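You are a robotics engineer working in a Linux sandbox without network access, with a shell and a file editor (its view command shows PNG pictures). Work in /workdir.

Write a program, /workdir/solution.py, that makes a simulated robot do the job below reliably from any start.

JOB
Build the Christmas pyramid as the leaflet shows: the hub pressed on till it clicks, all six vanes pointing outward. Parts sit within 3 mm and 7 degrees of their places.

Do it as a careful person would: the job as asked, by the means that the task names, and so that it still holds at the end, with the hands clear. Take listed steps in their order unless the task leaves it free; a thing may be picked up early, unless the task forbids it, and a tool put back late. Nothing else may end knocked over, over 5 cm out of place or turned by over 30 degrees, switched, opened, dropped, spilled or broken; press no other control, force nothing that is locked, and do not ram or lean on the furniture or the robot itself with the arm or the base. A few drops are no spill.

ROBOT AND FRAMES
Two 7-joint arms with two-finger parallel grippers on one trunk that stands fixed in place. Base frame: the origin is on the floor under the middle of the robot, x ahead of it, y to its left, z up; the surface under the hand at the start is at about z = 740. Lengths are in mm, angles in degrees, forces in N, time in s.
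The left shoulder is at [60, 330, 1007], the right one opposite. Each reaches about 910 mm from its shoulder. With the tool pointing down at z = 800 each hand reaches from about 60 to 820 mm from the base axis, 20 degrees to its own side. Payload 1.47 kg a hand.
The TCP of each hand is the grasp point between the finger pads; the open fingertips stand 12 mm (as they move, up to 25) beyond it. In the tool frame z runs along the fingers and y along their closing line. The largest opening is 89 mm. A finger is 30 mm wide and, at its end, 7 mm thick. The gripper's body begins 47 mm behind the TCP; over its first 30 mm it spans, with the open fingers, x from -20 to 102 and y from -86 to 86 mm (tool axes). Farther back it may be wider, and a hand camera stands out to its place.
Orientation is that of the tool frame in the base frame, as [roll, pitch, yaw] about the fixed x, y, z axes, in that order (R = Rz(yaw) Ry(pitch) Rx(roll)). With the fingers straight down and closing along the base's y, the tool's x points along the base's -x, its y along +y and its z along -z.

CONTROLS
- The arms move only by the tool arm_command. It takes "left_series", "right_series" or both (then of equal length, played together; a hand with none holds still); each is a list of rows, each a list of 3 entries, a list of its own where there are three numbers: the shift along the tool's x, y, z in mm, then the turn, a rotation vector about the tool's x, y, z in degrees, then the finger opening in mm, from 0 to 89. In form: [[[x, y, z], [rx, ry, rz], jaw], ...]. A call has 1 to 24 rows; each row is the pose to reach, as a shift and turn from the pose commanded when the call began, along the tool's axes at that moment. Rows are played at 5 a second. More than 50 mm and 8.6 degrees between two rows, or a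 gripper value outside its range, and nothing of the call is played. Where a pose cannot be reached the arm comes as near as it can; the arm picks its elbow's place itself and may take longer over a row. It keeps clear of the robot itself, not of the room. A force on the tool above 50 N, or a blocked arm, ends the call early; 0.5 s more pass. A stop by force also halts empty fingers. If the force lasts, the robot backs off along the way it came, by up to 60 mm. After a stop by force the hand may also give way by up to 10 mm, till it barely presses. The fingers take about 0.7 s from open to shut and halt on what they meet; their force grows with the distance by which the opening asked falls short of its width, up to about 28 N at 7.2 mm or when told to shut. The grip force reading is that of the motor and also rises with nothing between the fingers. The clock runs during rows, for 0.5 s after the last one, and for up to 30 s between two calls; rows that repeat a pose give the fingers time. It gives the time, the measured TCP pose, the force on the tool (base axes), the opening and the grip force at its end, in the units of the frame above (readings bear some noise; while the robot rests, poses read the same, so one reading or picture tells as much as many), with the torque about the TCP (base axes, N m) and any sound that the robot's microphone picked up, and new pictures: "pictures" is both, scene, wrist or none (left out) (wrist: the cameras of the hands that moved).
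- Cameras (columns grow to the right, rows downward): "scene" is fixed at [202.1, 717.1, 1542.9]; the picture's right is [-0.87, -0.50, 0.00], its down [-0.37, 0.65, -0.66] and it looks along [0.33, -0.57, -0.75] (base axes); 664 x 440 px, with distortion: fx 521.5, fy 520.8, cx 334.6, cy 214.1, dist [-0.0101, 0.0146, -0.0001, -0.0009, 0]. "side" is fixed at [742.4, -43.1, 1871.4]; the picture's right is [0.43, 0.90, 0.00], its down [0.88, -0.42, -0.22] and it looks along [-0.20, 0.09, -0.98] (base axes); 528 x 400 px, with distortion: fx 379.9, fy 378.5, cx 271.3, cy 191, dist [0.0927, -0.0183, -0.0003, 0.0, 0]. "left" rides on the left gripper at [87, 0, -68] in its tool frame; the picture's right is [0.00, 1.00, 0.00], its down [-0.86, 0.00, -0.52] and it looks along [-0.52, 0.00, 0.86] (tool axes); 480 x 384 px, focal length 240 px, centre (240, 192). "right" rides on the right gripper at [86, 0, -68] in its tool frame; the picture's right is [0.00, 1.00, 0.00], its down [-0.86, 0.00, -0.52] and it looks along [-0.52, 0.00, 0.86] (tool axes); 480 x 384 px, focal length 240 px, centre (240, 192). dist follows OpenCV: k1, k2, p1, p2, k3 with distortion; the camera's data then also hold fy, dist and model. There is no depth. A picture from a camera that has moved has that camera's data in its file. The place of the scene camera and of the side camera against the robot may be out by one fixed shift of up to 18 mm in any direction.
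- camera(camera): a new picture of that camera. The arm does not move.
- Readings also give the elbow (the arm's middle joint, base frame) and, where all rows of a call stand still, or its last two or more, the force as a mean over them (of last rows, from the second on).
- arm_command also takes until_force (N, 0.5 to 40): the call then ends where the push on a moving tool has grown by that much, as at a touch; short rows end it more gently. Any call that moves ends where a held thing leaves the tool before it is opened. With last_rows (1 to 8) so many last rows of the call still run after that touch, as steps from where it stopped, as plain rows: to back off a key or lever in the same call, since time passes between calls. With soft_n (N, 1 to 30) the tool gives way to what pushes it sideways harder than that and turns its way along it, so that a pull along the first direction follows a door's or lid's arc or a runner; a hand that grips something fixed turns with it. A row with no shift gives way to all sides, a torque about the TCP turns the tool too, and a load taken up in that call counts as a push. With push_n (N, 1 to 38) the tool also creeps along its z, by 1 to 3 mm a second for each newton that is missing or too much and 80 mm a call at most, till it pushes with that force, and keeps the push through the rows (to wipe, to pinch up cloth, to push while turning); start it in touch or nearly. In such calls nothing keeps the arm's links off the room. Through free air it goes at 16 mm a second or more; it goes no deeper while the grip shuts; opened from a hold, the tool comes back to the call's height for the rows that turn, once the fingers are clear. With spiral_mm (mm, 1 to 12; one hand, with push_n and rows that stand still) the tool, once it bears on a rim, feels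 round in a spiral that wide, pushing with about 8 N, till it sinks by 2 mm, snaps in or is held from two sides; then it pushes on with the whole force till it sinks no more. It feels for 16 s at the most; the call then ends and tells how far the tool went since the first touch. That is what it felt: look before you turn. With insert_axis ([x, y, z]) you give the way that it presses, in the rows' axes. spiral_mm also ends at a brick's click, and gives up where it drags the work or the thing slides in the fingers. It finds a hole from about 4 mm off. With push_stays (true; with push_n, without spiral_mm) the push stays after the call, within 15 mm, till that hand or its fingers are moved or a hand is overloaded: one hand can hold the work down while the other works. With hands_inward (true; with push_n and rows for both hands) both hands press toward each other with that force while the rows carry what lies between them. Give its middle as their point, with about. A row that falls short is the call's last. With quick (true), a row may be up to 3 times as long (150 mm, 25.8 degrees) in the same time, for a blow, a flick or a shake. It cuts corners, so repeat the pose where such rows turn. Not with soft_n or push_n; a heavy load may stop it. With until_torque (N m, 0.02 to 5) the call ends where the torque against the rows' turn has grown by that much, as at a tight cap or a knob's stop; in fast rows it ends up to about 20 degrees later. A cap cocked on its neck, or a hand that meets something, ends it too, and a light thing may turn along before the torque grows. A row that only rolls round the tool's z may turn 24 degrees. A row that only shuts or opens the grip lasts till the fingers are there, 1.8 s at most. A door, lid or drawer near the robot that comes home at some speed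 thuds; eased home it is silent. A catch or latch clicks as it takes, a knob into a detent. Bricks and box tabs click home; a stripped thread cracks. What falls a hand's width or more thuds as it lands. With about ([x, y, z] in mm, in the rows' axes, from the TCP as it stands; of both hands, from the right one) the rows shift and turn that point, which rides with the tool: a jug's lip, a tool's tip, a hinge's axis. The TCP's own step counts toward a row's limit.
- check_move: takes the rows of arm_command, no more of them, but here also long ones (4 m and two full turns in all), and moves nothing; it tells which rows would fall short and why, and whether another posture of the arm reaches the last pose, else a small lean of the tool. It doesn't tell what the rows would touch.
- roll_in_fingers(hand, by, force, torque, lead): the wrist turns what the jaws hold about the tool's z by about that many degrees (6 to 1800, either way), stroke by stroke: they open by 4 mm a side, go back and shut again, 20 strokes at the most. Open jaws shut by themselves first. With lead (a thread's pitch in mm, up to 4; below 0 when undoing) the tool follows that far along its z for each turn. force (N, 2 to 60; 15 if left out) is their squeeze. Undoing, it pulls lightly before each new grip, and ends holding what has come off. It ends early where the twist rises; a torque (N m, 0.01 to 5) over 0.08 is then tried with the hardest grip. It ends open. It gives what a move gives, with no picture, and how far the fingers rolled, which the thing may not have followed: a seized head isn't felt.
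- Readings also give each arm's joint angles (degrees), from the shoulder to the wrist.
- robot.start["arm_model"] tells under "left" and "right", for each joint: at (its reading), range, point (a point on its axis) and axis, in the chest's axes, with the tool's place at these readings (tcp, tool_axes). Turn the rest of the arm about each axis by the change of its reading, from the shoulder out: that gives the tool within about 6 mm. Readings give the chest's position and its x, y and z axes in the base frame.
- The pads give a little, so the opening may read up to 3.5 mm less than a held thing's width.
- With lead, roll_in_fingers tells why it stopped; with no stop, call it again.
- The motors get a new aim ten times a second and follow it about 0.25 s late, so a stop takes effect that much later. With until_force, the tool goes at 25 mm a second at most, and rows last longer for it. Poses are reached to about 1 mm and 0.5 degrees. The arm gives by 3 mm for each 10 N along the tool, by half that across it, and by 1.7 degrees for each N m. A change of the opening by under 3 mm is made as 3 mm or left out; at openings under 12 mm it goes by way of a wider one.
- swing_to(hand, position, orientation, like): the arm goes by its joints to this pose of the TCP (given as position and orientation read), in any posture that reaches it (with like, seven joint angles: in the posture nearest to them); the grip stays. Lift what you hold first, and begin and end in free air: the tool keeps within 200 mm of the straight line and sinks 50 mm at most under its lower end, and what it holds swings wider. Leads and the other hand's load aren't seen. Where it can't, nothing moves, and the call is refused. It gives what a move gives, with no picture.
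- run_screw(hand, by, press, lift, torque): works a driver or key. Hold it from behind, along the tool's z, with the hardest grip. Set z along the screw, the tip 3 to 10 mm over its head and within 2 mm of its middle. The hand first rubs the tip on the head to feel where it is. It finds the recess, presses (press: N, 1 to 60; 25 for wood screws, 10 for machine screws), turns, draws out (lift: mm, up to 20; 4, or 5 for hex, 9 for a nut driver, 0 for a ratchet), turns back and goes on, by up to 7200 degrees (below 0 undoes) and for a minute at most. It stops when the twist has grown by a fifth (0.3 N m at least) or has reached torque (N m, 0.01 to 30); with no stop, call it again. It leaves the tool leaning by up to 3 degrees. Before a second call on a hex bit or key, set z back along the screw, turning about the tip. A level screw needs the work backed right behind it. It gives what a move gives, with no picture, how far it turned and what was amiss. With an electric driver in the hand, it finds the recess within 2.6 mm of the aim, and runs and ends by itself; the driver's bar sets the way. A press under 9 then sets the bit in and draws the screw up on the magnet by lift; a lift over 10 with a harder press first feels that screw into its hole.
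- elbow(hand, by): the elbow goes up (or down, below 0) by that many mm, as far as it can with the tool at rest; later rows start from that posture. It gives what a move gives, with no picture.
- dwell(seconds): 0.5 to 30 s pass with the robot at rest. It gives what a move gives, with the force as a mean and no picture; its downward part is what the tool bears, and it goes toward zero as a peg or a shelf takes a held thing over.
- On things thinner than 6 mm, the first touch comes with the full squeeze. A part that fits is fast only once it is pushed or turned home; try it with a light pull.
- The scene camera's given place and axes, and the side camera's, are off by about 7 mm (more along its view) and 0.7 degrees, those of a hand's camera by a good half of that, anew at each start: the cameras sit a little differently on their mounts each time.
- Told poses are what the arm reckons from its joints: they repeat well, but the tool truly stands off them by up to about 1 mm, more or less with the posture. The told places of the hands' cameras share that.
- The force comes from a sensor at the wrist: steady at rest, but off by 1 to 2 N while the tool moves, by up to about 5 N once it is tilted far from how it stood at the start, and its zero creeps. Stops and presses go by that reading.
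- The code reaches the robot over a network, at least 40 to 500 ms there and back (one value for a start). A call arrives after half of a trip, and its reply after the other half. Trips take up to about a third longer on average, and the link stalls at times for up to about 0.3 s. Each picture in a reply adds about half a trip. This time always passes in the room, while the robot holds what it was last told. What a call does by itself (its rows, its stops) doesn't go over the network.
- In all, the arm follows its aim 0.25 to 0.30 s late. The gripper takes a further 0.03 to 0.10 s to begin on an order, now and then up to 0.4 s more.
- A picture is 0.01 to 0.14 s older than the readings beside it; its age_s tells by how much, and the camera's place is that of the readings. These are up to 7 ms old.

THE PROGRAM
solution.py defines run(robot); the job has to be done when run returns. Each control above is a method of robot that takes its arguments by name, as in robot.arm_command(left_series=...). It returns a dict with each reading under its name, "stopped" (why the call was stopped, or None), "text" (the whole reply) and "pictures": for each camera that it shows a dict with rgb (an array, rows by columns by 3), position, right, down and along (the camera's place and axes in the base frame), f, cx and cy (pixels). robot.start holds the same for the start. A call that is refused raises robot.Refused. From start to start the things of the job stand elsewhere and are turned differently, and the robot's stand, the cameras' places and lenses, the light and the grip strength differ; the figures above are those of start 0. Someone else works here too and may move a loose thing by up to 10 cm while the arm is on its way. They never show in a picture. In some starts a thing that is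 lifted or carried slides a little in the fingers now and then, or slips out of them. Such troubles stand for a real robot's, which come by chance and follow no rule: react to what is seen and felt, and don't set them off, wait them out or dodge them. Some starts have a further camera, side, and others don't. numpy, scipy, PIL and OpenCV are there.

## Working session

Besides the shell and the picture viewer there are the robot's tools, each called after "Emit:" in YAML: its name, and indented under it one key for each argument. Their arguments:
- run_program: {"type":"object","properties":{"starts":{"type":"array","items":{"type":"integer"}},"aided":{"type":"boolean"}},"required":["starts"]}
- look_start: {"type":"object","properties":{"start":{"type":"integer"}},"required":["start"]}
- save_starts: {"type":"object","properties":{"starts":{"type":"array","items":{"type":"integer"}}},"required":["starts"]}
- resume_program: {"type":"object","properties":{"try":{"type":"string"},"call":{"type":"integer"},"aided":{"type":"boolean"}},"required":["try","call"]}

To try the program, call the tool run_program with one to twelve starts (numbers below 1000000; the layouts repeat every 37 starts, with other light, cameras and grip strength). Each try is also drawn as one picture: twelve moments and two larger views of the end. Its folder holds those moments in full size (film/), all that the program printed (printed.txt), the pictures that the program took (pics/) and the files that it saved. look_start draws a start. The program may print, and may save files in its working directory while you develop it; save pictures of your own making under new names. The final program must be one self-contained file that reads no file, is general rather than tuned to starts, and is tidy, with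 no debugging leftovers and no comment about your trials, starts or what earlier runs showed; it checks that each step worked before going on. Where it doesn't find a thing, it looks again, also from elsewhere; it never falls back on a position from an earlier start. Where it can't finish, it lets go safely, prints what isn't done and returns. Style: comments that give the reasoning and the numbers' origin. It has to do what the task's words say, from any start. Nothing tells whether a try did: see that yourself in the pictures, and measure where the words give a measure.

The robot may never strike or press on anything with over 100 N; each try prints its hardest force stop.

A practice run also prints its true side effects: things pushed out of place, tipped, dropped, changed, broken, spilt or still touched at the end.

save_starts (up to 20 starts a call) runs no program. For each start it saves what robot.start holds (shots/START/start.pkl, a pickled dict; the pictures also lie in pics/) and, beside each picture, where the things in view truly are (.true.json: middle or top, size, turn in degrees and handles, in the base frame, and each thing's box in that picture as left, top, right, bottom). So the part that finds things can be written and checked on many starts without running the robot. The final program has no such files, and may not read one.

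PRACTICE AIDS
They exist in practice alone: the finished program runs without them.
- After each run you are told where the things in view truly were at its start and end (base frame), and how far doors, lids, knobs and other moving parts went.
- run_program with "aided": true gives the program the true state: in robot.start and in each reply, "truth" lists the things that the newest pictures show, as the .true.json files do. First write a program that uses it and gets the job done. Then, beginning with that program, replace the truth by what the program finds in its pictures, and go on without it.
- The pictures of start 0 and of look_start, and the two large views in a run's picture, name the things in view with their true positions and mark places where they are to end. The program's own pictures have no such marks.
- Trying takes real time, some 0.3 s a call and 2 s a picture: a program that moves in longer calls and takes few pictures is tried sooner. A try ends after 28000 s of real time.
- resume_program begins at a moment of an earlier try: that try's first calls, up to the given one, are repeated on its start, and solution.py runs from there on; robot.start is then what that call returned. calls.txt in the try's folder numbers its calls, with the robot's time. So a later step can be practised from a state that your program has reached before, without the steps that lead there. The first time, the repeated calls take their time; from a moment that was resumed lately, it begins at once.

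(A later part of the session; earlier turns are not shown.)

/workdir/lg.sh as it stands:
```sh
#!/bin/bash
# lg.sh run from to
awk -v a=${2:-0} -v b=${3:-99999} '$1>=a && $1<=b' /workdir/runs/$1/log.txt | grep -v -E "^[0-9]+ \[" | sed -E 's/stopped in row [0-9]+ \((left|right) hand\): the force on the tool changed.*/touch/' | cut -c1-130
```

```bash
cd /workdir && sed -n 272,382p src/p8_skills.py; cat src/p4_arm.py
```

```text
    def nudge(self, part):
        """Pushes a part that cannot be gripped to where it has more room. It may roll, so it is sought again."""
        for shift in self.strokes(part)[:25]:
            found = self.pusher(part, shift)
            if found:
                break
        else:
            self.lose(part, 'cannot be gripped where it seems to lie')
        (arm, (tool, ready), postures), planned = found, part.at
        log('nudge', part.kind, arm.side, np.round(shift), 'tilt %.0f' % angle(tool[:3, 2], -Z), np.round(part.middle))
        arm.set_jaw(0)
        self.make_room(arm, postures)
        self.travel(arm, postures[1], ready)
        self.confirm(part, self.snap(arm))
        if differ(part.kind, part.at, planned) < 3 and not self.any_pick([part]):
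            if self.reach_in(arm, tool, -tool[:3, 2]):
                arm.shift(shift, step=2.5, until_force=TOUCH + 1)
                log('  pushed', np.round((arm.at - tool)[:3, 3]), np.round(arm.force, 1))
                part.at = pose((arm.at - tool)[:3, 3]) @ part.at
                arm.shift(-3 * unit(shift), step=2)
                arm.shift(-BACK * tool[:3, 2], step=8)
            self.forget(part)

    def close_in(self, hold, thing):
        """Brings the open fingers round a handle on a built thing, which is measured once more on the way."""
        arm, end, planned = hold.arm, hold.end, thing.at
        self.trying = hold
        if arm.jaw != hold.grip.opening:
            arm.set_jaw(hold.grip.opening)
        self.make_room(arm, end.postures)
        self.travel(arm, end.postures[1], end.ready)
        view = self.snap(arm)
        self.check_supports([thing], self.measure([view], [thing], COARSE))
        self.check_neighbours([view], thing.middle)
        if not self.reach_in(arm, thing.at @ inv(planned) @ end.tool, end.way_out):
            raise Mishap(f'the fingers met something on their way to the {thing.kind}')

    def drag_base(self, hold, shift):
        """Slides the base by one of its cups. It may turn on the way, so it is sought again afterwards."""
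        arm, base = hold.arm, self.built('base')[0]
        log('drag', np.round(shift), _sh(hold))
        self.close_in(hold, base)
        if self.pinch(arm, CUP):
            start = arm.at
            arm.shift(shift, step=2.5, until_force=15)
            log('  dragged', np.round((arm.at - start)[:3, 3]), np.round(arm.force, 1))
            self.update(base, pose((arm.at - start)[:3, 3]) @ base.at)
        self.let_go(arm, CUP.opening, hold.end.way_out)
        self.last_seen = base.middle


class Work:
    """One try at putting a held part into its seat."""

    def __init__(self, hold, supports):
        self.arm, self.part, self.grasp, self.end, self.seat = hold.arm, hold.part, hold.grasp, hold.end, hold.end.seat
        self.supports = supports  # what the part meets on its way into the seat
        self.watched = False  # whether the free hand looks on
        self.earlier = []  # views of the supports that still hold, as nothing has been touched since
        self.entered = False  # whether the part is so far in that it is not to be drawn out again
        self.rest_force = np.zeros(3)


class Fitter(Picker):
    """The moves that put a held part into its seat, while the free hand watches from the side."""

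    def supports(self, seat):
        kinds = {'bar': ('base', 'post', 'spindle'), 'hub': ('bar', 'spindle')}.get(seat.kind, (seat.host,))
        return [thing for kind in kinds for thing in self.built(kind)]

    def mouths(self, seat):
        """Points round the places where a part first meets its supports."""
        places = [(0, 0, seat.depth)] + [(x, 0, PEG_HEIGHT) for x in (POST_X, -POST_X) if seat.kind == 'bar']
        return apply(self.seat_pose(seat), np.vstack([ring(4, 1, sides=4) + place for place in places]))

    def post_watch(self, work):
        """Sends the free hand to where it sees the hole from the side, and returns its picture."""
        arm, helper, seat = work.arm, self.other(work.arm), work.seat
        mouth = self.seat_pose(seat)[:3, 3] + seat.depth * Z
        hover = pose((seat.depth + HOVER) * Z) @ work.end.tool
        eyes = eyes_round(mouth, (125, 170, 230, 310), (12, 24, 37, 50))
        costs = (off_square(eyes, mouth, (hover @ arm.mount.at)[:3, 3])
                 + norm(eyes - mouth) / 70 + 1.2 * np.abs(unit(eyes - mouth)[:, 2] - 0.5))
        sights = np.vstack([self.mouths(seat), mouth + np.outer((HOVER + 3, HOVER + 12), Z)])
        if helper.jaw != OPEN:
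            helper.set_jaw(OPEN)
        view = self.look_from(helper, eyes, mouth + 10 * Z, costs, sights=sights, keep_off=work.end.postures,
                              screens=[*arm.screens(hover), (HOUSING, hover)])
        work.watched = view is not None
        return view

    def peek(self, work):
        """Where the part will hide its hole from the hand's own camera, the hand first looks past it on both sides."""
        def hides(tool):
            eye = (tool @ arm.mount.at)[:3, 3]
            return hidden(eye, self.mouths(work.seat), [(work.part.shape, tool @ arm.in_hand), *arm.screens(tool)]).mean() > 0.2

        arm, helper, top = work.arm, self.other(work.arm), work.arm.at
        if not hides(pose((work.seat.depth + HOVER) * Z) @ work.end.tool):
            return
        obstacles, across = self.obstacles(), np.cross(Z, heading(azimuth((top @ arm.mount.at)[:3, 3] - work.end.at[:3, 3])))
        for side in (across, -across):
            far = next((far for far in range(15, 70, 5) if not hides(pose(far * side) @ top)), None)
            tools = [pose(share * (far + 5) * side) @ top for share in (0, 0.33, 0.67, 1)] if far else [top]
            postures = straight_postures(arm.chain, tools, arm.joints)
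            if far and postures is not None:
                balls = arm.chain.balls(postures)
                if self.gaps_along(arm, tools, balls, obstacles).min() > 3 and arm_gaps(balls, helper.chain.balls(helper.joints)).min() > 8:
                    arm.move(tools[-1], step=15)
                    view = self.snap(arm)
                    view.earlier, view.screens = True, [*view.screens, (work.part.shape, work.part.at)]

# ---------------------------------------------------------------------------------------------
# Arms
# ---------------------------------------------------------------------------------------------

OPEN = 89.0  # the fingers' widest opening


def dot(a, b):
    return (a * b).sum(-1)


def wrap(degrees):
    return (degrees + 180) % 360 - 180


class Chain:
    """One arm's kinematics in the base frame. Each of its axes is square to the next."""

    def __init__(self, start, side):
        model = start['arm_model'][side]
        moved = pose(start['chest position'], np.transpose(start['chest axes']))
        self.axes, self.points = np.zeros((2, 7, 3))
        for j, (reading, axis, point) in enumerate(zip(model['at'], unit(model['axis']), np.array(model['point']))):
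            self.axes[j], self.points[j] = moved[:3, :3] @ axis, apply(moved, point)
            moved = moved @ turn(-reading * axis, point)
        self.tool = moved @ pose(model['tcp'], np.transpose(model['tool_axes']))
        self.shoulder = self.points[0]
        # A margin of 10 degrees leaves room for the robot's own choice of elbow during rows. The
        # tighter bounds on the elbow and the wrist keep the arm from folding onto itself.
        self.low, self.high = (np.array(model['range']) + [10, -10]).T
        self.low[5], self.high[[3, 5]] = -70, (160, 140)
        self.zero = self.angles(self.axes)
        self.last = np.arange(self.low[6], self.high[6] + 1, 5.0)
        self.back = np.array([inv(self.tool) @ turn(-a * self.axes[6], self.points[6]) for a in self.last])

    def angles(self, axes):
        """Each of the first six joints' angles, as the turn from the axis before to the axis after."""
        before = np.concatenate([np.broadcast_to(self.axes[1], axes[..., :1, :].shape), axes[..., :5, :]], -2)
        after = axes[..., 1:, :]
        return np.degrees(np.arctan2(dot(np.cross(before, after), axes[..., :6, :]), dot(before, after)))

    def forward(self, joints):
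        """The tool's poses, and the points on the joints' axes, for rows of joint angles."""
        moved, points = np.tile(np.eye(4), (len(joints), 1, 1)), []
        for axis, point, degrees in zip(self.axes, self.points, np.transpose(joints)):
            points.append(moved[:, :3, :3] @ point + moved[:, :3, 3])
            step = np.tile(np.eye(4), (len(joints), 1, 1))
            step[:, :3, :3] = Rotation.from_rotvec(np.outer(degrees, axis), degrees=True).as_matrix()
            step[:, :3, 3] = point - step[:, :3, :3] @ point
            moved = moved @ step
        return moved @ self.tool, np.stack(points, 1)

    def postures(self, tools):
        """All postures for the tool poses: whose each is, its joint angles, and how awkward it is.

        With the last joint's angle chosen, the wrist's place and axis are known. The distance from
        the shoulder gives the elbow's angle, and the arm's plane follows since the forearm is square
        to the wrist's axis. Vectors in the arm's plane are written as complex numbers.
        """
        last, back = self.last, self.back
        line = (tools[:, None, :3] @ (back @ np.r_[self.points[5], 1])[..., None])[..., 0] - self.shoulder
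        wrist = (tools[:, None, :3, :3] @ (back[:, :3, :3] @ self.axes[5])[..., None])[..., 0]
        plane = self.axes[2] + 1j * np.cross(self.axes[3], self.axes[2])
        upper, fore = (self.points[3] - self.shoulder) @ plane, (self.points[5] - self.points[3]) @ plane
        # The last 8 mm of the reach are left unused: there the elbow is nearly straight.
        spare = abs(upper) + abs(fore) - 8 - norm(line)
        owner, which = np.nonzero((spare > 0) & (norm(line) > 150))
        line, wrist, spare = line[owner, which], wrist[owner, which], spare[owner, which]
        bend = np.arccos((dot(line, line) - abs(upper) ** 2 - abs(fore) ** 2) / (2 * abs(upper * fore)))
        elbow = np.exp(1j * (np.angle(upper / fore) + bend))
        pointing = np.exp(-1j * np.angle(upper + fore * elbow))
        third, fifth = pointing, (self.axes[4] @ plane) * elbow * pointing
        line = unit(line)
        across = wrist - dot(wrist, line)[:, None] * line
        cosine = -fifth.real / fifth.imag * dot(wrist, line) / np.maximum(norm(across), 1e-9)
        found = []
        keep = np.flatnonzero(np.abs(cosine) < 1)
        line, across, cosine = line[keep], unit(across[keep]), cosine[keep, None]
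        for way in (1, -1):
            side = cosine * across + way * np.sqrt(1 - cosine ** 2) * np.cross(line, across)
            upper_axis, fore_axis, arm = (c.real[:, None] * line + c.imag[:, None] * side
                                          for c in (third[keep], fifth[keep], upper * pointing[keep]))
            # The elbow belongs above the line from the shoulder to the wrist.
            raised = dot(unit(arm - dot(arm, line)[:, None] * line), unit(Z - line[:, 2:] * line))
            for flip in (1, -1):
                axes = np.stack([np.broadcast_to(self.axes[0], line.shape),
                                 flip * unit(np.cross(self.axes[0], upper_axis)), upper_axis, np.cross(line, side),
                                 fore_axis, wrist[keep], tools[owner[keep], :3, :3] @ (self.axes[6] @ self.tool[:3, :3])], 1)
                joints = np.c_[wrap(self.angles(axes) - self.zero), last[which[keep]]]
                margin = np.minimum(joints - self.low, self.high - joints).min(1)
                awkward = (3 * (1 - raised) + (joints[:, 2] / 110) ** 2 + (joints[:, 4] / 130) ** 2
                           + 0.8 * ramp(joints[:, 5], -25, -65) + ramp(margin, 25, 0) ** 2 + 1.5 * ramp(spare[keep], 40, 0) ** 2)
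                good = (margin >= 0) & (raised > 0.1)
                found.append((owner[keep][good], joints[good], awkward[good]))
        return map(np.concatenate, zip(*found))

    def solve(self, tools, like, effort=1.0):
        """For each pose the best posture and its cost, which is infinite where there is none.

        Turning a joint 200 degrees away from `like` costs `effort`.
        """
        tools = np.reshape(tools, (-1, 4, 4))
        like = np.broadcast_to(like, (len(tools), 7))
        best, costs = np.array(like), np.full(len(tools), np.inf)
        for first in range(0, len(tools), 500):
            owner, joints, cost = self.postures(tools[first:first + 500])
            owner = owner + first
            cost = cost + effort * norm(joints - like[owner]) / 200
            order = np.lexsort((cost, owner))
            order = order[np.unique(owner[order], return_index=True)[1]]
            best[owner[order]], costs[owner[order]] = joints[order], cost[order]
        return best, costs

    def balls(self, joints):
        """Balls (x, y, z, radius) that enclose the links; the last six enclose the gripper."""
        tools, points = self.forward(np.reshape(joints, (-1, 7)))
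        shoulder, elbow, wrist = points[:, 0], points[:, 3], points[:, 5]
        balls = [(shoulder + share * (elbow - shoulder), 70) for share in (0.35, 0.7, 1)]
        balls += [(elbow + share * (wrist - elbow), 66) for share in (0.2, 0.4, 0.6, 0.8, 1)]
        balls += [(tools[:, :3] @ (*place, 1), radius) for place, radius in (
            ((0, 0, -255), 52), ((0, 0, -205), 48),
            ((0, 0, -160), 52), ((-8, 0, -105), 60), ((0, 42, -50), 48), ((0, -42, -50), 48), ((0, 0, -5), 50),
            ((90, 0, -84), 30))]
        return np.stack([np.c_[centre, np.full(len(centre), radius)] for centre, radius in balls], 1)


class Mishap(Exception):
    """A step did not go as planned; the job goes on from whatever is then seen."""


class Arm:
    """One arm: its latest readings, its moves, and what it holds."""

    def __init__(self, robot, side):
        self.robot, self.side = robot, side
        self.chain = Chain(robot.start, side)
        self.cloth = np.full(3, 128.0)  # the table's colour in this hand's pictures
        self.jaw, self.last_move, self.clicked = OPEN, None, False
        self.held, self.hold = None, None  # the thing in the fingers, and the plan for it
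        self.in_hand, self.gripped = None, None  # its pose in the tool as last measured, and as it was gripped
        self.read(robot.start)
        # The camera's told place on the hand is off by some 4 mm and 0.4 degrees, says the task.
        told = robot.start['pictures'][side]
        self.mount = Body(None, inv(self.at) @ frame(told['position'], told['down'], told['along']), (5, 5, 5, 0.4, 0.4, 0.4), pose())

    def read(self, reply):
        side = self.side
        self.at = pose(reply[f'{side}_position'],
                       Rotation.from_euler('xyz', reply[f'{side}_orientation'], degrees=True).as_matrix())
        self.joints = np.array(reply[f'{side}_joint angles'])
        self.width = reply[f'{side}_width']
        self.force = np.array(reply.get(f'{side}_mean force', reply[f'{side}_force']))
        self.stopped = reply['stopped']
        self.clicked = self.clicked or any(word in str(reply.get('heard')) for word in ('snap', 'click'))
        if self.held:
            self.held.at = self.at @ self.in_hand
        if self.stopped or reply.get('heard'): log('   !', self.side[0], 'touch' if 'as much as was asked' in str(self.stopped) else str(self.stopped)[:90], reply.get('heard', ''))

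    def rows(self, poses, **options):
        """Plays the poses as rows. They count from the measured pose, so a steady lag cancels."""
        if self.last_move == 'swing':
            self.settle()
        steps = [inv(self.at) @ at for at in poses]
        series = [[step[:3, 3].tolist(), rotvec(step).tolist(), float(self.jaw)] for step in steps]
        self.read(self.robot.arm_command(**{f'{self.side}_series': series}, pictures='none', **options))
        self.last_move = 'rows'

    def move(self, *goals, step=25.0, rest=1, **options):
        """Moves along straight lines through the goals, `step` mm a row; a stop ends the move."""
        poses, last = [], self.at
        for goal in goals:
            distance, degrees = apart(last, goal)
            count = int(max(distance / step, degrees / 7)) + 1
            poses += [between(last, goal, (k + 1) / count) for k in range(count)]
            last = goal
        poses += [last] * rest
        for part in np.array_split(poses, (len(poses) + 23) // 24):
            self.rows(part, **options)
            if self.stopped:
                return

    def come_down(self, goal):
        """Comes to a pose from above, in two calls.

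        The joints stick, which leaves the tool up to 0.8 mm short. The first call takes up that
        slack the way that the second call, and any move on downward, will need it.
        """
        if self.at[2, 3] < goal[2, 3] + 4.5:
            self.move(pose(6 * Z) @ goal, step=3)
        for height in (2.5, 0):
            self.move(pose(height * Z) @ goal, step=4)

    def shift(self, by, **options):
        self.move(pose(by) @ self.at, **options)

    def set_jaw(self, opening):
        self.jaw = opening
        self.rows([self.at] * 2)

    def swing(self, joints, goal=None):
        goal = self.chain.forward([joints])[0][0] if goal is None else goal
        self.read(self.robot.swing_to(
            hand=self.side, position=goal[:3, 3].tolist(), like=np.asarray(joints).tolist(),
            orientation=Rotation.from_matrix(goal[:3, :3]).as_euler('xyz', degrees=True).tolist()))
        self.last_move = 'swing'

    def settle(self):
        """A swing returns while the tool still has about a millimetre to go, and rows with half of that."""
        if self.last_move:
            stopped = self.stopped
            self.read(self.robot.dwell(seconds=0.5))
            self.last_move, self.stopped = None, stopped

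    @property
    def emptied(self):
        """Whether the fingers have shut further than the part lets them."""
        return self.width < 0.35 * self.hold.grip.width

    def screens(self, tool=None):
        opening = round(self.width)
        return [(shape, self.at if tool is None else tool) for shape in (pads(opening), links(opening))]
```

```bash
cd /workdir && cat src/p5_motion.py
```

```text
# ---------------------------------------------------------------------------------------------
# Keeping clear
# ---------------------------------------------------------------------------------------------

ROOMY = 20.0  # gaps beyond this are not told apart
ARMS_APART = 25.0  # least gap between the balls of the two arms


class Obstacles:
    """Some things as they stand now, with the table, and the wall behind it at x = `wall`."""

    def __init__(self, things, wall, lowest=TABLE):
        self.wall, self.lowest = wall, lowest
        self.points = np.vstack([apply(thing.at, thing.shape.skin) for thing in things] + [np.zeros((1, 3))])
        self.columns = self.points.T.copy()
        self.slabs = [(bare_slab(thing.kind), thing.at) for thing in things if thing.kind in SLABS]

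    @cached_property
    def tree(self):
        return cKDTree(self.points)

    def around(self, point):
        """Leaves the gripper's checks to the points within its length of a place, which is quicker."""
        self.columns = self.points[norm(self.points - point) < 290].T.copy()
        return self

    def flat_gaps(self, points):
        """Each point's distance from the table, the wall, and the faces of the large things."""
        columns = points.reshape(-1, 3).T
        gaps = np.minimum(columns[2] - self.lowest, self.wall - columns[0])
        for shape, at in self.slabs:
            local, near = shape.near(at, columns, ROOMY)
            if len(local):
                gaps[near] = np.minimum(gaps[near], shape.gaps(local)[:, 0])
        return gaps.reshape(points.shape[:-1])

    def hand_gap(self, tool, opening, enough=ROOMY):
        """How far the gripper is from everything. Its body counts as 4 mm larger than its fingers."""
        shape, (corners, extra) = half_hand(round(opening)), hand_corners(round(opening))
        gap = min((self.flat_gaps(apply(tool, corners)) - extra).min(), enough)
        local = shape.near(tool, self.columns, gap + 4, mirrored=True)[0]
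        if len(local):
            gap = min(gap, (shape.gaps(local).min(1) - 4 * ramp(fingertip(opening) - local[:, 2], 25, 60)).min())
        return gap

    def ball_gaps(self, balls):
        near = self.tree.query(balls[..., :3], distance_upper_bound=balls[..., 3].max() + ROOMY)[0]
        return np.minimum(np.minimum(near, self.flat_gaps(balls[..., :3])) - balls[..., 3], ROOMY)

    def load_gap(self, thing, at):
        points = apply(at, thing.shape.skin[::3])
        return min(self.tree.query(points, distance_upper_bound=ROOMY)[0].min(), self.flat_gaps(points).min())


@lru_cache(maxsize=None)
def bare_slab(kind):
    return Shape([(SHAPES[kind].corners[0], WOOD)])


def arm_gaps(balls, others):
    """The gap between each posture's balls and the other arm's."""
    others = others.reshape(-1, 4)
    return (norm(balls[:, :, None, :3] - others[:, :3]) - balls[:, :, None, 3] - others[:, 3]).min((1, 2))


def at_trunk(balls):
    """Whether a wrist or hand is at the trunk, which lies behind x = 130 and up to 150 mm over the shoulders."""
    return ((balls[:, 6:, 0] - balls[:, 6:, 3] < 130) & (balls[:, 6:, 2] - balls[:, 6:, 3] < 1160)).any(1)


def best_way(nodes, clear):
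    """The quickest way from the first posture to the second by way of others, or None.

    A leg is only checked once it lies on the quickest way that is left.
    """
    queue, reached = [(0.0, 0.0, [0])], set()
    while queue:
        _, spent, way = heapq.heappop(queue)
        here = way[-1]
        if here in reached or (here and not clear(nodes[way[-2]], nodes[here])):
            continue
        if here == 1:
            return [nodes[k] for k in way[1:]]
        reached.add(here)
        for k in set(range(len(nodes))) - reached:
            more = spent + 60 + np.abs(nodes[k] - nodes[here]).max()
            heapq.heappush(queue, (more + (k != 1) * (60 + np.abs(nodes[k] - nodes[1]).max()), more, way + [k]))
    return None


def grown_way(chain, start, goal, home, clear):
    """Grows trees of random legs from both ends of a way, mostly homeward, till one leg joins them."""
    random, trees = np.random.default_rng(0), ([[start]], [[goal]])
    for order in (1, -1) * 300:
        mine, others = trees[::order]
        branch = mine[random.integers(len(mine))]
        step = random.uniform(0, 0.4) * (home - branch[-1]) + random.uniform(3, 18) * random.normal(size=7) * (1, 1, 1, 1, 2, 2, 2)
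        node = np.clip(branch[-1] + step, chain.low, chain.high)
        if clear(*(branch[-1], node)[::order]):
            mine.append(branch + [node])
            first, second = (mine[-1], min(others, key=lambda other: norm(other[-1] - node)))[::order]
            if clear(first[-1], second[-1]):
                return best_way([start, goal, *first[1:], *second[1:]], clear)
    return None


class Mover:
    """Both arms among the things: it finds clear ways for them, and places to look from."""

    def __init__(self, robot):
        self.robot = robot
        self.arms = [Arm(robot, side) for side in ('left', 'right')]
        self.things = []
        self.wall = 800.0  # until the table has been seen, the hands stay well before the leaflet
        self.keep_over = None  # while things may be anywhere, the hands stay over this height

    def other(self, arm):
        return self.arms[arm is self.arms[0]]

    def obstacles(self, *without):
        held = [arm.held for arm in self.arms]
        return Obstacles([thing for thing in self.things if thing not in (*without, *held)], self.wall)

    def barriers(self):
        return [self.obstacles()] + ([Obstacles([], np.inf, self.keep_over)] if self.keep_over else [])

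    def gaps_along(self, arm, tools, balls, obstacles):
        """The least gap of the arm, its hand and its load at each step of a way."""
        rough = obstacles.ball_gaps(balls)
        gaps = rough[:, :-6].min(1) + 8  # the balls are some 8 mm larger than the links
        for k, tool in enumerate(tools):
            if rough[k, -6:].min() < ROOMY:
                gaps[k] = min(gaps[k], obstacles.hand_gap(tool, arm.width))
            if arm.held:
                gaps[k] = min(gaps[k], obstacles.load_gap(arm.held, tool @ arm.in_hand))
        return gaps

    def swing_is_clear(self, arm, first, last, barriers, tight):
        """Whether the arm may go from one posture to the other with all joints turning evenly.

        It keeps 15 mm off everything, but for the ends listed as `tight`; from there the gap has to open.
        """
        way = np.linspace(first, last, int(np.abs(last - first) @ (1, 1, 1, 1, .5, .5, .3) / 2.5) + 2)
        tools, balls = arm.chain.forward(way)[0], arm.chain.balls(way)
        others = self.other(arm).chain.balls(self.other(arm).joints)
        apart_by = arm_gaps(balls, others)
        if apart_by.min() < min(ARMS_APART, apart_by[0] - 1) or at_trunk(balls)[1:].any():
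            return False
        if tools[:, 2, 3].min() < tools[[0, -1], 2, 3].min() - 35:  # swing_to allows 50
            return False
        for obstacles in barriers:
            gaps, needed = self.gaps_along(arm, tools, balls, obstacles), np.full(len(way), 15.0)
            for end in tight:
                far = norm(tools[:, :3, 3] - tools[end, :3, 3])
                needed = np.min([needed, gaps[end] - 2.5 + 0.6 * far, max(gaps[end] - 2.5, 1) + 0.08 * far], 0)
            if (gaps < needed).any():
                return False
        return True

    def home(self, arm):
        """A posture high over the arm's own side, out of the other's way."""
        side = np.sign(arm.chain.shoulder[1])
        return arm.chain.solve(frame((400, 470 * side, 1130), heading(90 + 20 * side), 0.25 * X - Z) @ turn(180 * Z),
                               np.zeros(7))[0][0]

    def route(self, arm, goal, refused, thorough):
        """Postures that lead to the goal: straight there, or by way of higher ones at either end."""
        def raised(joints):
            tool = arm.chain.forward([joints])[0][0]
            inward = unit((arm.chain.shoulder - tool[:3, 3]) * (1, 1, 0))
            shifts = [up * Z + back * inward for up, back in ((60, 0), (130, 15), (220, 50), (300, 110))]
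            shifts += [-70 * tool[:3, 2], 50 * Z - 110 * tool[:3, 2]]
            found, costs = arm.chain.solve([pose(shift) @ tool for shift in shifts], joints, effort=8)
            # Where the arm is stretched too far to go straight up, it can still be lifted at the shoulder.
            lifted = joints - np.outer((9, 20), np.eye(7)[1])
            return [*found[np.isfinite(costs)], *lifted[lifted[:, 1] > arm.chain.low[1]]]

        def clear(first, last):
            return (all(np.abs(np.array([first, last]) - leg).max() > 3 for leg in refused)
                    and self.swing_is_clear(arm, first, last, barriers, [0] * (first is start) + [-1] * (last is goal)))

        start, home, barriers = arm.joints, self.home(arm), self.barriers()
        way = best_way([start, goal, *raised(start), *raised(goal), home, *raised((start + goal) / 2)], clear)
        return way or (grown_way(arm.chain, start, goal, home, clear) if thorough else None)

    def go(self, arm, joints, goal=None, thorough=True):
        """Takes the arm to a posture. Tells whether it got there.

        A way that the robot refuses is tried in shorter parts, and then another way is.
        """
        refused = []
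        for attempt in range(4):
            way = self.route(arm, joints, refused, thorough)
            if way is None:
                break
            try:
                for leg in way:
                    if not self.sweep(arm, leg, goal if leg is way[-1] else None, 3 if attempt else 1):
                        break
                else:
                    return True
            except self.robot.Refused:
                log('  refused', arm.side, np.round(arm.joints), np.round(leg))
                refused += [np.array([arm.joints, leg])] * bool(attempt)
        return False

    @staticmethod
    def sweep(arm, joints, goal, least_parts):
        """One leg of a way, in parts. Tells whether the arm has kept to the postures asked for.

        swing_to keeps within 200 mm of the straight line, and shuns half turns. Where the wrist is
        bent backward, it only keeps to a posture that is near, and not much lower at the wrist.
        """
        way = np.linspace(arm.joints, joints, 61)
        tools, points = arm.chain.forward(way)
        arc, degrees = tools[:, :3, 3], np.abs(joints - arm.joints).max()
        bulge = norm(arc - np.linspace(arc[0], arc[-1], 61)).max()
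        short = np.maximum(degrees / 60 / 15, -np.diff(points[:, 5, 2]) / 25) * (way[1:, 5] < -15)
        parts = np.r_[0, np.cumsum(np.maximum(short, max(least_parts - 0.5, bulge / 140, degrees / 130) / 60))]
        for share in np.interp(np.linspace(0, parts[-1], int(parts[-1]) + 2), parts, np.linspace(0, 1, 61))[1:]:
            step = way[0] + share * (joints - way[0])
            arm.swing(step, goal if share == 1 else None)
            if arm.stopped:
                raise Mishap(f'the {arm.side} arm was stopped on its way: {arm.stopped}')
            if norm(np.diff(arm.chain.balls([step, arm.joints]), axis=0)).max() > 25:
                log('  STRAYED', arm.side, np.round(step), np.round(arm.joints - step))
                return False
        return True

    def travel(self, arm, joints, goal=None, others_yield=True):
        """As go; the other arm makes way if it has to."""
        if not self.go(arm, joints, goal, thorough=False):
            if others_yield:
                self.park(self.other(arm))
            if not self.go(arm, joints, goal):
                raise Mishap(f'the {arm.side} arm finds no clear way')

    def park(self, arm):
        """Sends the arm home; if the other one bars its way, that goes first. Tells whether it moved."""
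        home, other = self.home(arm), self.other(arm)
        if np.abs(arm.joints - home).max() < 10:
            return False
        return self.go(arm, home) or (self.go(other, self.home(other)) and self.go(arm, home))

    def make_room(self, arm, postures):
        other = self.other(arm)
        if arm_gaps(arm.chain.balls(postures), other.chain.balls(other.joints)).min() < ARMS_APART + 10:
            self.park(other)

    def screens_of_other(self, arm):
        other = self.other(arm)
        links_ = [(ball(radius - 10), pose(centre)) for *centre, radius in other.chain.balls(other.joints)[0, 2:-6]]
        return [*other.screens(), (HOUSING, other.at), *links_]

    def view_of(self, arm, picture):
        cloth = cloth_colour(picture['rgb'])
        arm.cloth = arm.cloth if cloth is None else cloth
        return View(picture, arm.at, arm.mount, [*arm.screens(), *self.screens_of_other(arm)], arm.cloth)

    def snap(self, arm):
        for either in self.arms:
            either.settle()
        return self.view_of(arm, self.robot.camera(camera=arm.side)['pictures'][arm.side])

    def viewpoints(self, arm, eyes, target, costs, sights=None, keep_off=(), screens=(), hand_side=(0, 0, 0)):
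        """Yields postures that look at the target from one of the eyes, the best first.

        `costs` rates the eyes. `sights` are points that neither the things nor the `screens` should
        hide; `keep_off` are more postures of the other arm to stay clear of; `hand_side` is where
        the gripper had best be.
        """
        other, barriers = self.other(arm), self.barriers()
        rolls = np.arange(-180, 180, 45)
        # The gripper shows at the picture's lower edge, so the camera aims 5 degrees under the target.
        tools = np.array([frame(eye, Z + 0.01 * X, target - eye) @ turn(roll * Z) @ turn(-5 * X) @ inv(arm.mount.at)
                          for eye in eyes for roll in rolls])
        joints, total = arm.chain.solve(tools, arm.joints)
        total = total + np.repeat(costs, len(rolls)) + tools[:, :3, 0] @ hand_side
        others = other.chain.balls([other.joints, *keep_off])
        screens = [*screens, *screens_of(self.things), *self.screens_of_other(arm)]
        blocked, queue = {}, [(cost, False, k) for k, cost in enumerate(total) if np.isfinite(cost)]
        heapq.heapify(queue)
        while queue:
            cost, rated, k = heapq.heappop(queue)
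            eye = k // len(rolls)
            if not rated:
                if eye not in blocked:
                    blocked[eye] = 0 if sights is None else hidden(eyes[eye], sights + 8 * unit(eyes[eye] - sights), screens).mean()
                heapq.heappush(queue, (cost + 5 * blocked[eye], True, k))
                continue
            balls = arm.chain.balls(joints[k])
            if (arm_gaps(balls, others)[0] > ARMS_APART + 5
                    and all(self.gaps_along(arm, tools[k:k + 1], balls, obstacles)[0] > 16 for obstacles in barriers)):
                yield cost, joints[k], tools[k]

    def look_from(self, arm, eyes, target, costs, **wishes):
        """A picture from the best viewpoint that the arm can get to, or None."""
        best = list(itertools.islice(self.viewpoints(arm, eyes, target, costs, **wishes), 6))
        for k, (_, joints, tool) in enumerate(best + best[:1]):
            if self.go(arm, joints, tool, thorough=k == len(best)):
                return self.snap(arm)
        return None
```

```bash
cd /workdir && cat src/p6_stock.py
```

```text
# ---------------------------------------------------------------------------------------------
# Knowing where everything is
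# ---------------------------------------------------------------------------------------------

ORDER = ('spindle', 'fir', 'post', 'bar', 'candle', 'hub', 'vane')  # the leaflet's steps 2 to 8
TABLE_DEPTH = 690.0  # from the wall to the near edge, as measured; only used to aim the cameras


class Seat:
    """A place for a part on its host, and how far the part sinks into it (`depth`)."""

    def __init__(self, kind, host, place, depth, yaw=0.0):
        self.kind, self.host, self.depth = kind, host, depth
        self.on_host = pose(place) @ turn(yaw * Z)


# The yaws are those of the leaflet's view from above.
SEATS = [Seat('spindle', 'base', (0, 0, BASE_TOP - 18), 18, yaw=30),
         *(Seat('fir', 'spindle', FIR_CIRCLE * heading(a) + (PLATTER_TOP - 10) * Z, 10) for a in (0, 120, 240)),
         *(Seat('post', 'base', (x, 0, BASE_TOP - 17), 17) for x in (POST_X, -POST_X)),
         Seat('bar', 'base', (0, 0, BASE_TOP + 120.5), 47.5),
         *(Seat('candle', 'base', (*cup, 26), 14) for cup in CUPS),
         Seat('hub', 'spindle', (0, 0, 176.3), 9.7, yaw=30),
         *(Seat('vane', 'hub', SLOT_CIRCLE * heading(a) + (HUB_TOP - 12) * Z, 12, yaw=a) for a in range(0, 360, 60))]


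def yaw_between(a, b):
    """How far the second pose is turned about the first one's z."""
    local = inv(a) @ b
    return np.degrees(np.arctan2(local[1, 0] - local[0, 1], local[0, 0] + local[1, 1]))


def turned_like(kind, goal, at):
    """The goal, turned about its axis as near to a pose as the part's likeness allows."""
    yaw, period = yaw_between(goal, at), PERIOD[kind]
    return goal @ turn((period * round(yaw / period) if period else yaw) * Z)


def coloured(kind, at, views, things=()):
    return cover(kind, at[None, :3, :3], at[None, :3, 3], views, [evidence(view, MAIN_COLOUR[kind], things) for view in views])[0]


def square_round(point, half):
    return point[:2] + [[-half], [half]]


def within(point, bounds):
    return ((point[:2] > bounds[0]) & (point[:2] < bounds[1])).all()


def eyes_round(target, distances, elevations, step=20):
    return np.array([target + distance * (np.cos(up) * heading(a) + np.sin(up) * Z)
                     for distance in distances for up in np.radians(elevations) for a in range(0, 360, step)])


class Stock(Mover):
    """The list of things, and how they are built onto each other."""

    def __init__(self, robot):
        super().__init__(robot)
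        self.last_seen = None  # where a thing was that has gone, or is in doubt

    def all_of(self, kind):
        return [thing for thing in self.things if thing.kind == kind]

    def built(self, kind):
        return [thing for thing in self.all_of(kind) if thing.seat or kind in SLABS]

    def loose(self, kind):
        return [thing for thing in self.all_of(kind) if not thing.seat]

    def missing(self, kind):
        return (1 if kind in SLABS else sum(seat.kind == kind for seat in SEATS)) - len(self.all_of(kind))

    def host(self, seat):
        return next(iter(self.built(seat.host)), None)

    def seat_pose(self, seat):
        return self.host(seat).at @ seat.on_host

    def free_seats(self, kind):
        return [seat for seat in SEATS if seat.kind == kind and self.host(seat)
                and not any(thing.seat is seat for thing in self.things)]

    def undone(self):
        return [kind for kind in ORDER if sum(part.fast for part in self.built(kind)) < sum(seat.kind == kind for seat in SEATS)]

    def due(self):
        return next(iter(self.undone()), None)

    def riders(self, host):
        """All that is built onto a thing, and onto that in turn."""
        first = [thing for thing in self.things if thing.seat and self.host(thing.seat) is host]
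        return first + [thing for rider in first for thing in self.riders(rider)]

    def pinned(self, thing):
        """Whether a later part holds a built one in its place."""
        return bool(thing.seat and self.built({'spindle': 'bar', 'post': 'bar', 'bar': 'hub'}.get(thing.kind)))

    def sits(self, kind, at, seat):
        """Whether a part is in a seat. A hub that is not pressed home yet rests higher."""
        local = inv(self.seat_pose(seat)) @ at
        off = apply(local, seat.depth * Z) - seat.depth * Z
        yaw = yaw_between(turned_like(kind, np.eye(4), local), local) if kind in ('bar', 'vane') else 0
        return norm(off[:2]) < 4 and abs(off[2]) < 3 + seat.depth * (kind == 'hub') and np.hypot(angle(local[:3, 2], Z), yaw) < 7

    def install(self, part, seat):
        """Notes a part as built in. Some stand flat on their shoulders, and the bar holds the spindle upright."""
        part.seat = seat
        part.square = part.kind in ('post', 'bar', 'hub') and part.tilt < 1.5
        self.update(part, part.at)
        for spindle in self.built('spindle') if part.kind == 'bar' else ():
            spindle.square = True
            self.update(spindle, spindle.at)

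    def carry(self, thing, at):
        move = at @ inv(thing.at)
        for moved in (thing, *self.riders(thing)):
            moved.at = squared(move @ moved.at)

    def update(self, thing, at):
        """Takes a new pose for a thing, as far as its place allows it; what is built onto it goes along."""
        if thing.kind in SLABS:
            at = flat_on_table(at)
        elif thing.square:
            at = upright(at, thing.shape.middle)
        if thing.kind == 'spindle' and self.pinned(thing):
            # The bar's hole leaves the rod 0.7 mm of play.
            off = (self.built('bar')[0].at - at)[:3, 3] * (X + Y)
            at = pose(unit(off) * max(norm(off) - 0.6, 0)) @ at
        if thing.kind == 'hub' and thing.seat:
            spindle = self.host(thing.seat)
            self.carry(spindle, spindle.at @ turn(yaw_between(thing.at, at) * Z))
        self.carry(thing, at)

    def forget(self, thing):
        gone = [thing, *self.riders(thing)]
        self.things = [other for other in self.things if other not in gone]
        self.last_seen = thing.middle

    @staticmethod
    def body_of(thing, doubt=1.0):
        """The thing as a body to measure, as free to move as its place lets it be."""
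        yaw = 8 if PERIOD.get(thing.kind) else 0.1
        if thing.kind in SLABS:
            return Body(thing.shape, thing.at, doubt * np.array((4, 4, 1.5, 0.15, 0.15, 3)))
        if thing.seat:
            tilt = 0.25 if thing.square else 2
            return Body(thing.shape, thing.at, doubt * np.array((2.5, 2.5, 2, tilt, tilt, yaw)), pose(5 * Z))
        tilt = 1 if thing.tilt < 3 else 4
        return Body(thing.shape, thing.at, (3, 3, 3, tilt, tilt, yaw))


class Watcher(Stock):
    """Keeps the list of things true to what the cameras show."""

    def __init__(self, robot):
        super().__init__(robot)
        self.table, self.finger_views, self.searches = None, {}, 0

    def calibrate(self):
        """Finds each hand camera's true place from the outlines of its own fingers at three openings."""
        views = []
        for opening in (25, 55, OPEN):
            rows = [[[0, 0, 0], [0, 0, 0], opening]] * 2
            reply = self.robot.arm_command(left_series=rows, right_series=rows, pictures='none')
            for arm in self.arms:
                arm.read(reply)
            for arm in self.arms:
                picture, width = self.robot.camera(camera=arm.side)['pictures'][arm.side], round(arm.width, 1)
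                views.append(self.view_of(arm, picture))
                self.finger_views[View(picture, np.eye(4), arm.mount, [(links(width), np.eye(4))], arm.cloth)] = pads(width)
        self.fit_mounts([], [], WIDE)
        return views[-2:]

    def fit_mounts(self, views, things, reaches):
        """The fingers fix a camera's place well but its aim less so; large things seen from all round fix that."""
        fingers = Body(pads(OPEN), np.eye(4), np.full(6, 0.001))
        fingers.shape_in = self.finger_views.get
        bodies = [Body(thing.shape, thing.at, (5, 5, 0.5, 0.1, 0.1, 2)) for thing in things]
        for body in bodies:
            body.shape_in = dict.fromkeys(views, body.shape).get
        fit([*self.finger_views, *views], [fingers, *bodies], reaches=reaches,
            slack=[0.001] * len(self.finger_views) + [0.3] * len(views), mounts=[arm.mount for arm in self.arms])
        for thing, body in zip(things, bodies):
            self.update(thing, body.at)

    def look_or_clear(self, arm, *where, **wishes):
        """As look_from; if the other arm is in the way, it goes home first."""
        view = self.look_from(arm, *where, **wishes)
        if view is None and self.park(self.other(arm)):
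            view = self.look_from(arm, *where, **wishes)
        return view

    def survey(self, shift=0.0):
        """Pictures of the whole table from 380 mm over it, each arm taking its own side.

        The gripper is held on a different side for each, which shows up errors in the camera's aim.
        """
        views, wall, middle = [], self.table[1, 0], self.table[:, 1].mean()
        for arm in self.arms:
            out = np.sign(arm.chain.shoulder[1]) * Y
            if arm.jaw != OPEN and not arm.held:
                arm.set_jaw(OPEN)
            for before, aside, hand_side in ((420, 110, -out), (610, 120, -X), (610, 370, -X), (400, 380, out)):
                target = np.array([wall - before + 40 + shift, middle, TABLE]) + (aside + shift) * out
                eyes = [target + (-back, 0, up) for up in (380, 440) for back in (40, 120, 200)]
                views.append(self.look_or_clear(arm, eyes, target, (0, 1, 2, 1.5, 2.5, 3.5), hand_side=1.5 * hand_side))
        return [view for view in views if view]

    def look_round(self, target, count, distances, elevations, sights=None):
        """Pictures of a place from sides that differ, each by whichever free hand has the better view."""
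        views, eyes = [], eyes_round(target, distances, elevations, 30)
        free = [arm for arm in self.arms if not arm.held]
        for _ in range(count):
            costs = norm(eyes - target) / 150
            for view in views:
                costs = costs + 4 * ramp(unit(eyes - target) @ unit(view.eye - target), 0.3, 1)
            arm = min(free, key=lambda arm: next(self.viewpoints(arm, eyes, target, costs, sights), (np.inf,))[0])
            if arm.jaw != OPEN:
                arm.set_jaw(OPEN)
            views += filter(None, [self.look_or_clear(arm, eyes, target, costs, sights=sights)])
        return views

    def fly_high(self):
        """While a thing may be anywhere, the hands stay over the tallest: the spindle, or the pyramid."""
        tops = [apply(thing.at, thing.shape.points)[:, 2].max() for thing in self.things if thing.seat]
        self.keep_over = max([TABLE + 195, *tops])

    def sought(self):
        return any(self.missing(kind) for kind in (*ORDER, 'base'))

    def first_look(self):
        self.fly_high()
        views = self.calibrate()
        self.table = find_table(views)
        if self.table is None:
            raise Mishap('the table is not to be seen')
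        self.wall = self.table[1, 0] - 150  # the leaflet's upper edge is some 100 mm from the wall
        views += self.survey()
        self.table = find_table(views)
        self.find_slabs(views)
        self.fit_mounts(views, [thing for thing in self.things if thing.kind != 'leaflet'], (6, 4, 3, 2, 2))
        self.find_missing(views, self.table)
        if self.sought() and not any(thing.creeps for thing in self.things):
            self.search()

    def search(self):
        """Looks for what is amiss: round where it was last seen, over the whole table, and into the pyramid.

        Each search takes other viewpoints than the one before.
        """
        log('search', [k for k in SHAPES if k != 'cup' and self.missing(k)], self.last_seen)
        spot, shift = self.last_seen, (0, 40, -40, 80, -80)[self.searches % 5]
        self.searches += 1
        self.fly_high()
        if spot is not None:
            spot = np.r_[spot[:2] + shift / 2, TABLE + 30]
            self.take_stock(self.look_round(spot, 4, (330, 400, 470), (50, 65, 80)), square_round(spot, 200))
        if spot is None or self.sought():
            self.take_stock(self.survey(shift or 20), self.table)
        self.keep_over = None
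        for base in self.all_of('base') if self.sought() else ():
            views = self.look_round(base.middle + (70 + shift / 2) * Z, 4, (280, 350), (25, 40, 55))
            self.take_stock(views, square_round(base.middle, 170), top=TABLE + 250)
        self.last_seen = None
        log(' found; missing', [k for k in SHAPES if k != 'cup' and self.missing(k)])

    def take_stock(self, views, bounds, top=TABLE + 60):
        bounds = np.clip(bounds, *self.table)
        self.refind_base(views)
        self.refind_rotor(views)
        self.review(views, bounds)
        self.find_missing(views, bounds, top)

    def refind_base(self, views):
        """Measures the base again. If it has been moved, all that is built on it has gone along."""
        for base in self.all_of('base'):
            def fitted(at):
                return fit(views, [self.body_of(Thing('base', at))], screens_of(others), COARSE, slack=0.5, spacing=6)[0]

            others = [thing for thing in self.things if thing not in (base, *self.riders(base))]
            body = fitted(base.at)
            found = merit(body) < 0.6 and body.length > 400 and find_slab('base', views, others, self.table)
            if found:
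                body = max(body, fitted(turned_like('base', found.at, base.at)), key=merit)
            log('  refind base %.2f %.0f' % (merit(body), body.length), np.round(apart(base.at, body.at), 1))
            if merit(body) > 0.45 and body.length > 400:
                self.update(base, body.at)

    def refind_rotor(self, views):
        """The rotor turns at a touch, and without the bar it tips by 3 degrees. It is fitted as a whole."""
        def fitted(at):
            body = self.body_of(top, 1.5)
            body.shape, body.at, body.guess = whole, at, at
            return fit(views, [body], screens, COARSE, slack=1.0, spacing=5)[0]

        def worth(body):
            """Of poses that look alike, the one nearest to the old is believed."""
            return merit(body) - 0.1 * ramp(apart(body.at, top.at)[1], 0, 15) - apart(body.at, top.at)[1] / 3000

        for top in (self.built('hub') + self.built('spindle'))[:1]:
            parts = [top, *self.riders(top)]
            whole = Shape([(apply(inv(top.at), corners), colour) for part in parts
                           for corners, colour in zip(part.pieces(), part.shape.colours)], top.shape.holes)
            screens = screens_of(self.things, *parts)
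            best = first = fitted(top.at)
            if merit(best) < 0.72 and best.length > 150:
                tips = [turn(3.3 * heading(a), top.at[:3, 3]) @ upright(top.at, 0 * Z) for a in range(0, 360, 60)]
                best = max([best, *map(fitted, [] if top.square else tips)], key=worth)
                half = 180 if len(parts) > 1 else PERIOD[top.kind] // 2
                best = max([best, *(fitted(best.at @ turn(yaw * Z)) for yaw in range(-half, half, 12))], key=worth)
            log('  rotor %.2f -> %.2f' % (merit(first), merit(best)), '%.0f' % best.length, np.round(apart(top.at, best.at), 1))
            if merit(best) > 0.5 and best.length > 150:
                self.update(top, best.at)

    def find_slabs(self, views):
        for kind in ('leaflet', 'base', 'dark board', 'light board'):
            found = self.missing(kind) and find_slab(kind, views, self.things, self.table)
            if found:
                self.things.append(found)
        if not self.missing('leaflet'):
            self.wall = self.table[1, 0] - 10

    def find_seated(self, views):
        """Finds parts that are in their seats already."""
        for kind in ORDER:
            for seat in self.free_seats(kind):
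                at = self.seat_pose(seat)
                near = best_views(views, apply(at, SHAPES[kind].middle), 4)
                if near and self.missing(kind):
                    body = best_fit(kind, [at], near, screens_of(self.things))
                    if self.shows(kind, body, near, self.things) and self.sits(kind, body.at, seat):
                        self.things.append(Thing(kind, body.at, near))
                        self.install(self.things[-1], seat)

    @staticmethod
    def shows(kind, body, views, others, least=0.5):
        """Whether the body's outline lies on edges, and its colour within them where no other thing is."""
        return merit(body) > least and coloured(kind, body.at, views, others) > -0.1

    def gone(self, thing, views):
        """Whether the views show the thing's place, and there neither its colour nor its outline."""
        near, others = best_views(views, thing.middle, 3), [other for other in self.things if other is not thing]
        if not near or (thing.kind not in SLABS and coloured(thing.kind, thing.at, near, others) > -0.3):
            return False
        body = fit(near, [self.body_of(thing)], screens_of(others), (6, 4, 2), slack=0.5, spacing=6)[0]
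        if body.support < 0.6: log('  review', thing.kind, 'support %.2f length %.0f' % (body.support, body.length))
        return body.support < 0.35 and body.length > (400 if thing.kind in SLABS else 40)

    def review(self, views, bounds, sure=True):
        """Finds the things within bounds that are gone, and forgets them.

        Views that are not `sure` only cast doubt on the pyramid, which a search then clears up.
        """
        held = [arm.held for arm in self.arms]
        for thing in list(self.things):
            if (thing in self.things and thing not in held and thing.kind != 'leaflet' and not self.pinned(thing) and not thing.creeps
                    and within(thing.middle, bounds) and self.gone(thing, views)):
                if thing.kind == 'base' or (thing.seat and not sure):
                    self.last_seen = thing.middle
                    return
                self.forget(thing)

    def find_missing(self, views, bounds, top=TABLE + 60):
        self.find_slabs(views)
        self.find_seated(views)
        for kind in MAIN_COLOUR:
            if kind == 'post':
                self.find_posts_on_board(views)
            if self.missing(kind):
                self.things += find_parts(kind, self.missing(kind), views, self.things, bounds, top)
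            if kind == 'spindle':
                self.find_creeping(views, bounds)
        for part in [part for kind in ORDER for part in self.loose(kind) if not any(part is arm.held for arm in self.arms)]:
            for seat in self.free_seats(part.kind):
                if self.sits(part.kind, part.at, seat):
                    self.install(part, seat)

    def find_creeping(self, views, bounds):
        """Pictures of a creeping spindle do not agree, so it is sought in each alone, the newest first."""
        for view in views[::-1]:
            if self.missing('spindle'):
                self.things += [found for found in find_parts('spindle', 1, [view], self.things, bounds, TABLE + 45) if found.creeps]

    def find_posts_on_board(self, views):
        """Posts have the light board's colour, so they are sought by their edges at its holes."""
        found = []
        for board, way, hole in itertools.product(self.all_of('light board') * bool(self.missing('post')), (1, -1), POST_HOLES):
            at = board.at @ pose((*np.multiply(way, hole), BOARD_TOP - POST_HOLE_DEPTH))
            near = best_views(views, apply(at, SHAPES['post'].middle), 5)
            if near:
                body = fit(near, [Body(SHAPES['post'], at, (1.5, 1.5, 1, 0.7, 0.7, 0.1))], screens_of(self.things), (4, 3, 2), 0.4, 3)[0]
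                found.append((merit(body), Thing('post', body.at, near)))
        for worth, post in sorted(found, key=lambda pair: -pair[0]):
            TRACE.append(('post', worth))
            if worth > 0.5 and self.missing('post') and all(norm(post.middle - other.middle) > 20 for other in self.all_of('post')):
                self.things.append(post)
```

```bash
cd /workdir && ./lg.sh 017_start1 225 400 | cut -c1-170 | head -120
```

```text
226 reach_in short 1.0 [-0.2 0.5 0. ]
227 pinch width 20.8 of 20.6 [-0. 0.4 0.2]
231 held merit 0.80 [-0.1 0. -0.4 0.1 0.4 0. ] width 20.8
231 deliver 1.2 lw21l15t15(0.0,0.0)-lw21l15t14(0.0,1.2)
234 rotor 0.92 -> 0.92 546 [1.3 0.3]
234 host [0.92] [ 0. -0.1 -0. -0.1 -0. 1.7] eye [ -49. -279. 137.]
244 peeks 2
248 work [0.9 0.8] unsure 0.34 0.14 slip [ 0.3 -0. -0.9 0.1 0.1 -0. ] h 29.7
248 line_up off [-0. 0.3 11.7] [ 0.1 -0.4 0. ]
253 work [0.91 0.82] unsure 0.33 0.15 slip [ 0.3 -0. -0.8 0.2 0.1 0. ] h 18.3
253 line_up off [ 0.1 -0.5 5.8] [-0. 0.1 0. ]
256 lower to -2.0 got -1.2 [-1. -0.4 1.8]
259 work [0.83 0.68] unsure 0.40 0.48 slip [ 0.1 0. -0.7 0.2 0.4 0. ] h -0.2
264 seated merit 0.83 [ 0.8 -0.7 0.1] [ 1.4 -1.1 0. ]
264 post t=481 cpu 46 1.0 lw21l-30t30(0.0,0.2)-lw21l-30t30(0.0,0.7) [723. 210. 823.] tilt 0
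269 confirm post merit 0.10 moved 0.7
269 MISHAP the post is not where it was
269 search ['post'] [723.07 209.7 822.52]
284 refind base 0.83 2587 [0.5 0.1]
284 rotor 0.83 -> 0.83 1659 [0.8 1. ]
284 found; missing []
284 post t=516 cpu 52 1.7 rw18l-45t45(0.4,0.4)-rw18l-45t45(0.4,1.0) [723. 150. 823.] tilt 0
288 confirm post merit 0.76 moved 1.3
292 confirm post merit 0.94 moved 1.5
295 reach_in short 0.7 [0.1 0. 0. ]
296 pinch width 18.0 of 17.8 [0.1 0.1 0.4]
300 held merit 0.90 [-0.1 -0.1 0.3 0.3 -0.7 -0.2] width 18.0
300 deliver 1.0 rw18l-45t45(0.0,0.0)-rw18l-45t44(0.0,1.0)
301 refused right [ 45. 54. -11. 72. 44. 12. 141.] [ 37. 46. -4. 77. -52. 37. -95.]
312 work [0.92 0.86] unsure 0.31 0.20 slip [-0.2 -0. -0.1 0.2 0.1 -0.1] h 37.2
312 line_up off [-1.5 0. 12.2] [0.2 0.8 0. ]
317 work [0.94 0.86] unsure 0.32 0.13 slip [-0.2 -0. 0.1 0.2 -0.3 -0.1] h 24.3
317 line_up off [0.8 0.2 4.8] [ 0.1 -0.5 -0. ]
320 lower to -2.0 got -0.6 [1.4 0.2 3.3]
323 work [0.83 0.86] unsure 0.34 0.09 slip [-0.3 -0.1 -0.1 0.2 0.1 -0.2] h -0.4
328 seated merit 0.94 [-0.6 -0.1 -0.6] [-0. 0.2 0. ]
328 post t=598 cpu 56 1.1 lw21l-30t30(0.0,0.3)-lw21l-30t30(0.0,0.8) [723. 210. 822.] tilt 0
333 ! l stopped (left hand): the held thing left the tool; the commanded pose is now the measured
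333 MISHAP the left arm was stopped on its way: stopped (left hand): the held thing left the tool; the commanded pose is now the m
336 post t=621 cpu 57 1.7 lw18l-45t45(0.4,0.5)-lw18l-45t45(0.4,0.9) [723. 210. 822.] tilt 0
341 confirm post merit 0.07 moved 3.1
341 MISHAP the post is not where it was
341 search ['post'] [722.98 209.63 821.69]
355 refind base 0.62 1856 [0.9 0. ]
355 rotor 0.63 -> 0.64 561 [0.8 0.5]
355 found; missing []
355 post t=650 cpu 66 1.8 lw21l-30t30(0.7,0.3)-lw21l-30t30(0.7,0.8) [718. 209. 822.] tilt 0
359 confirm post merit 0.05 moved 0.3
359 MISHAP the post is not where it was
359 search ['post'] [718.23 208.68 821.71]
374 refind base 0.73 2659 [0.8 0.2]
374 rotor 0.84 -> 0.84 1361 [1.1 2.3]
374 found; missing []
374 post t=693 cpu 71 2.2 lw21l30t30(0.0,0.2)-lw21l30t30(0.0,1.9) [718. 209. 822.] tilt 0
378 confirm post merit 0.83 moved 0.4
382 confirm post merit 0.32 moved 0.6
385 reach_in short 0.8 [-0.6 0.6 0.5]
386 pinch width 20.8 of 21.0 [-0.7 0.7 0.3]
390 held merit 0.46 [-0.6 -0.1 -0.9 -0. 0.3 -0. ] width 20.8
390 deliver 1.9 lw21l30t30(0.0,0.0)-lw21l30t29(0.0,1.9)
394 host [0.88] [ 2.3 0.6 -0.4 -0. 0. -0.1] eye [ -49. -279. 144.]
```

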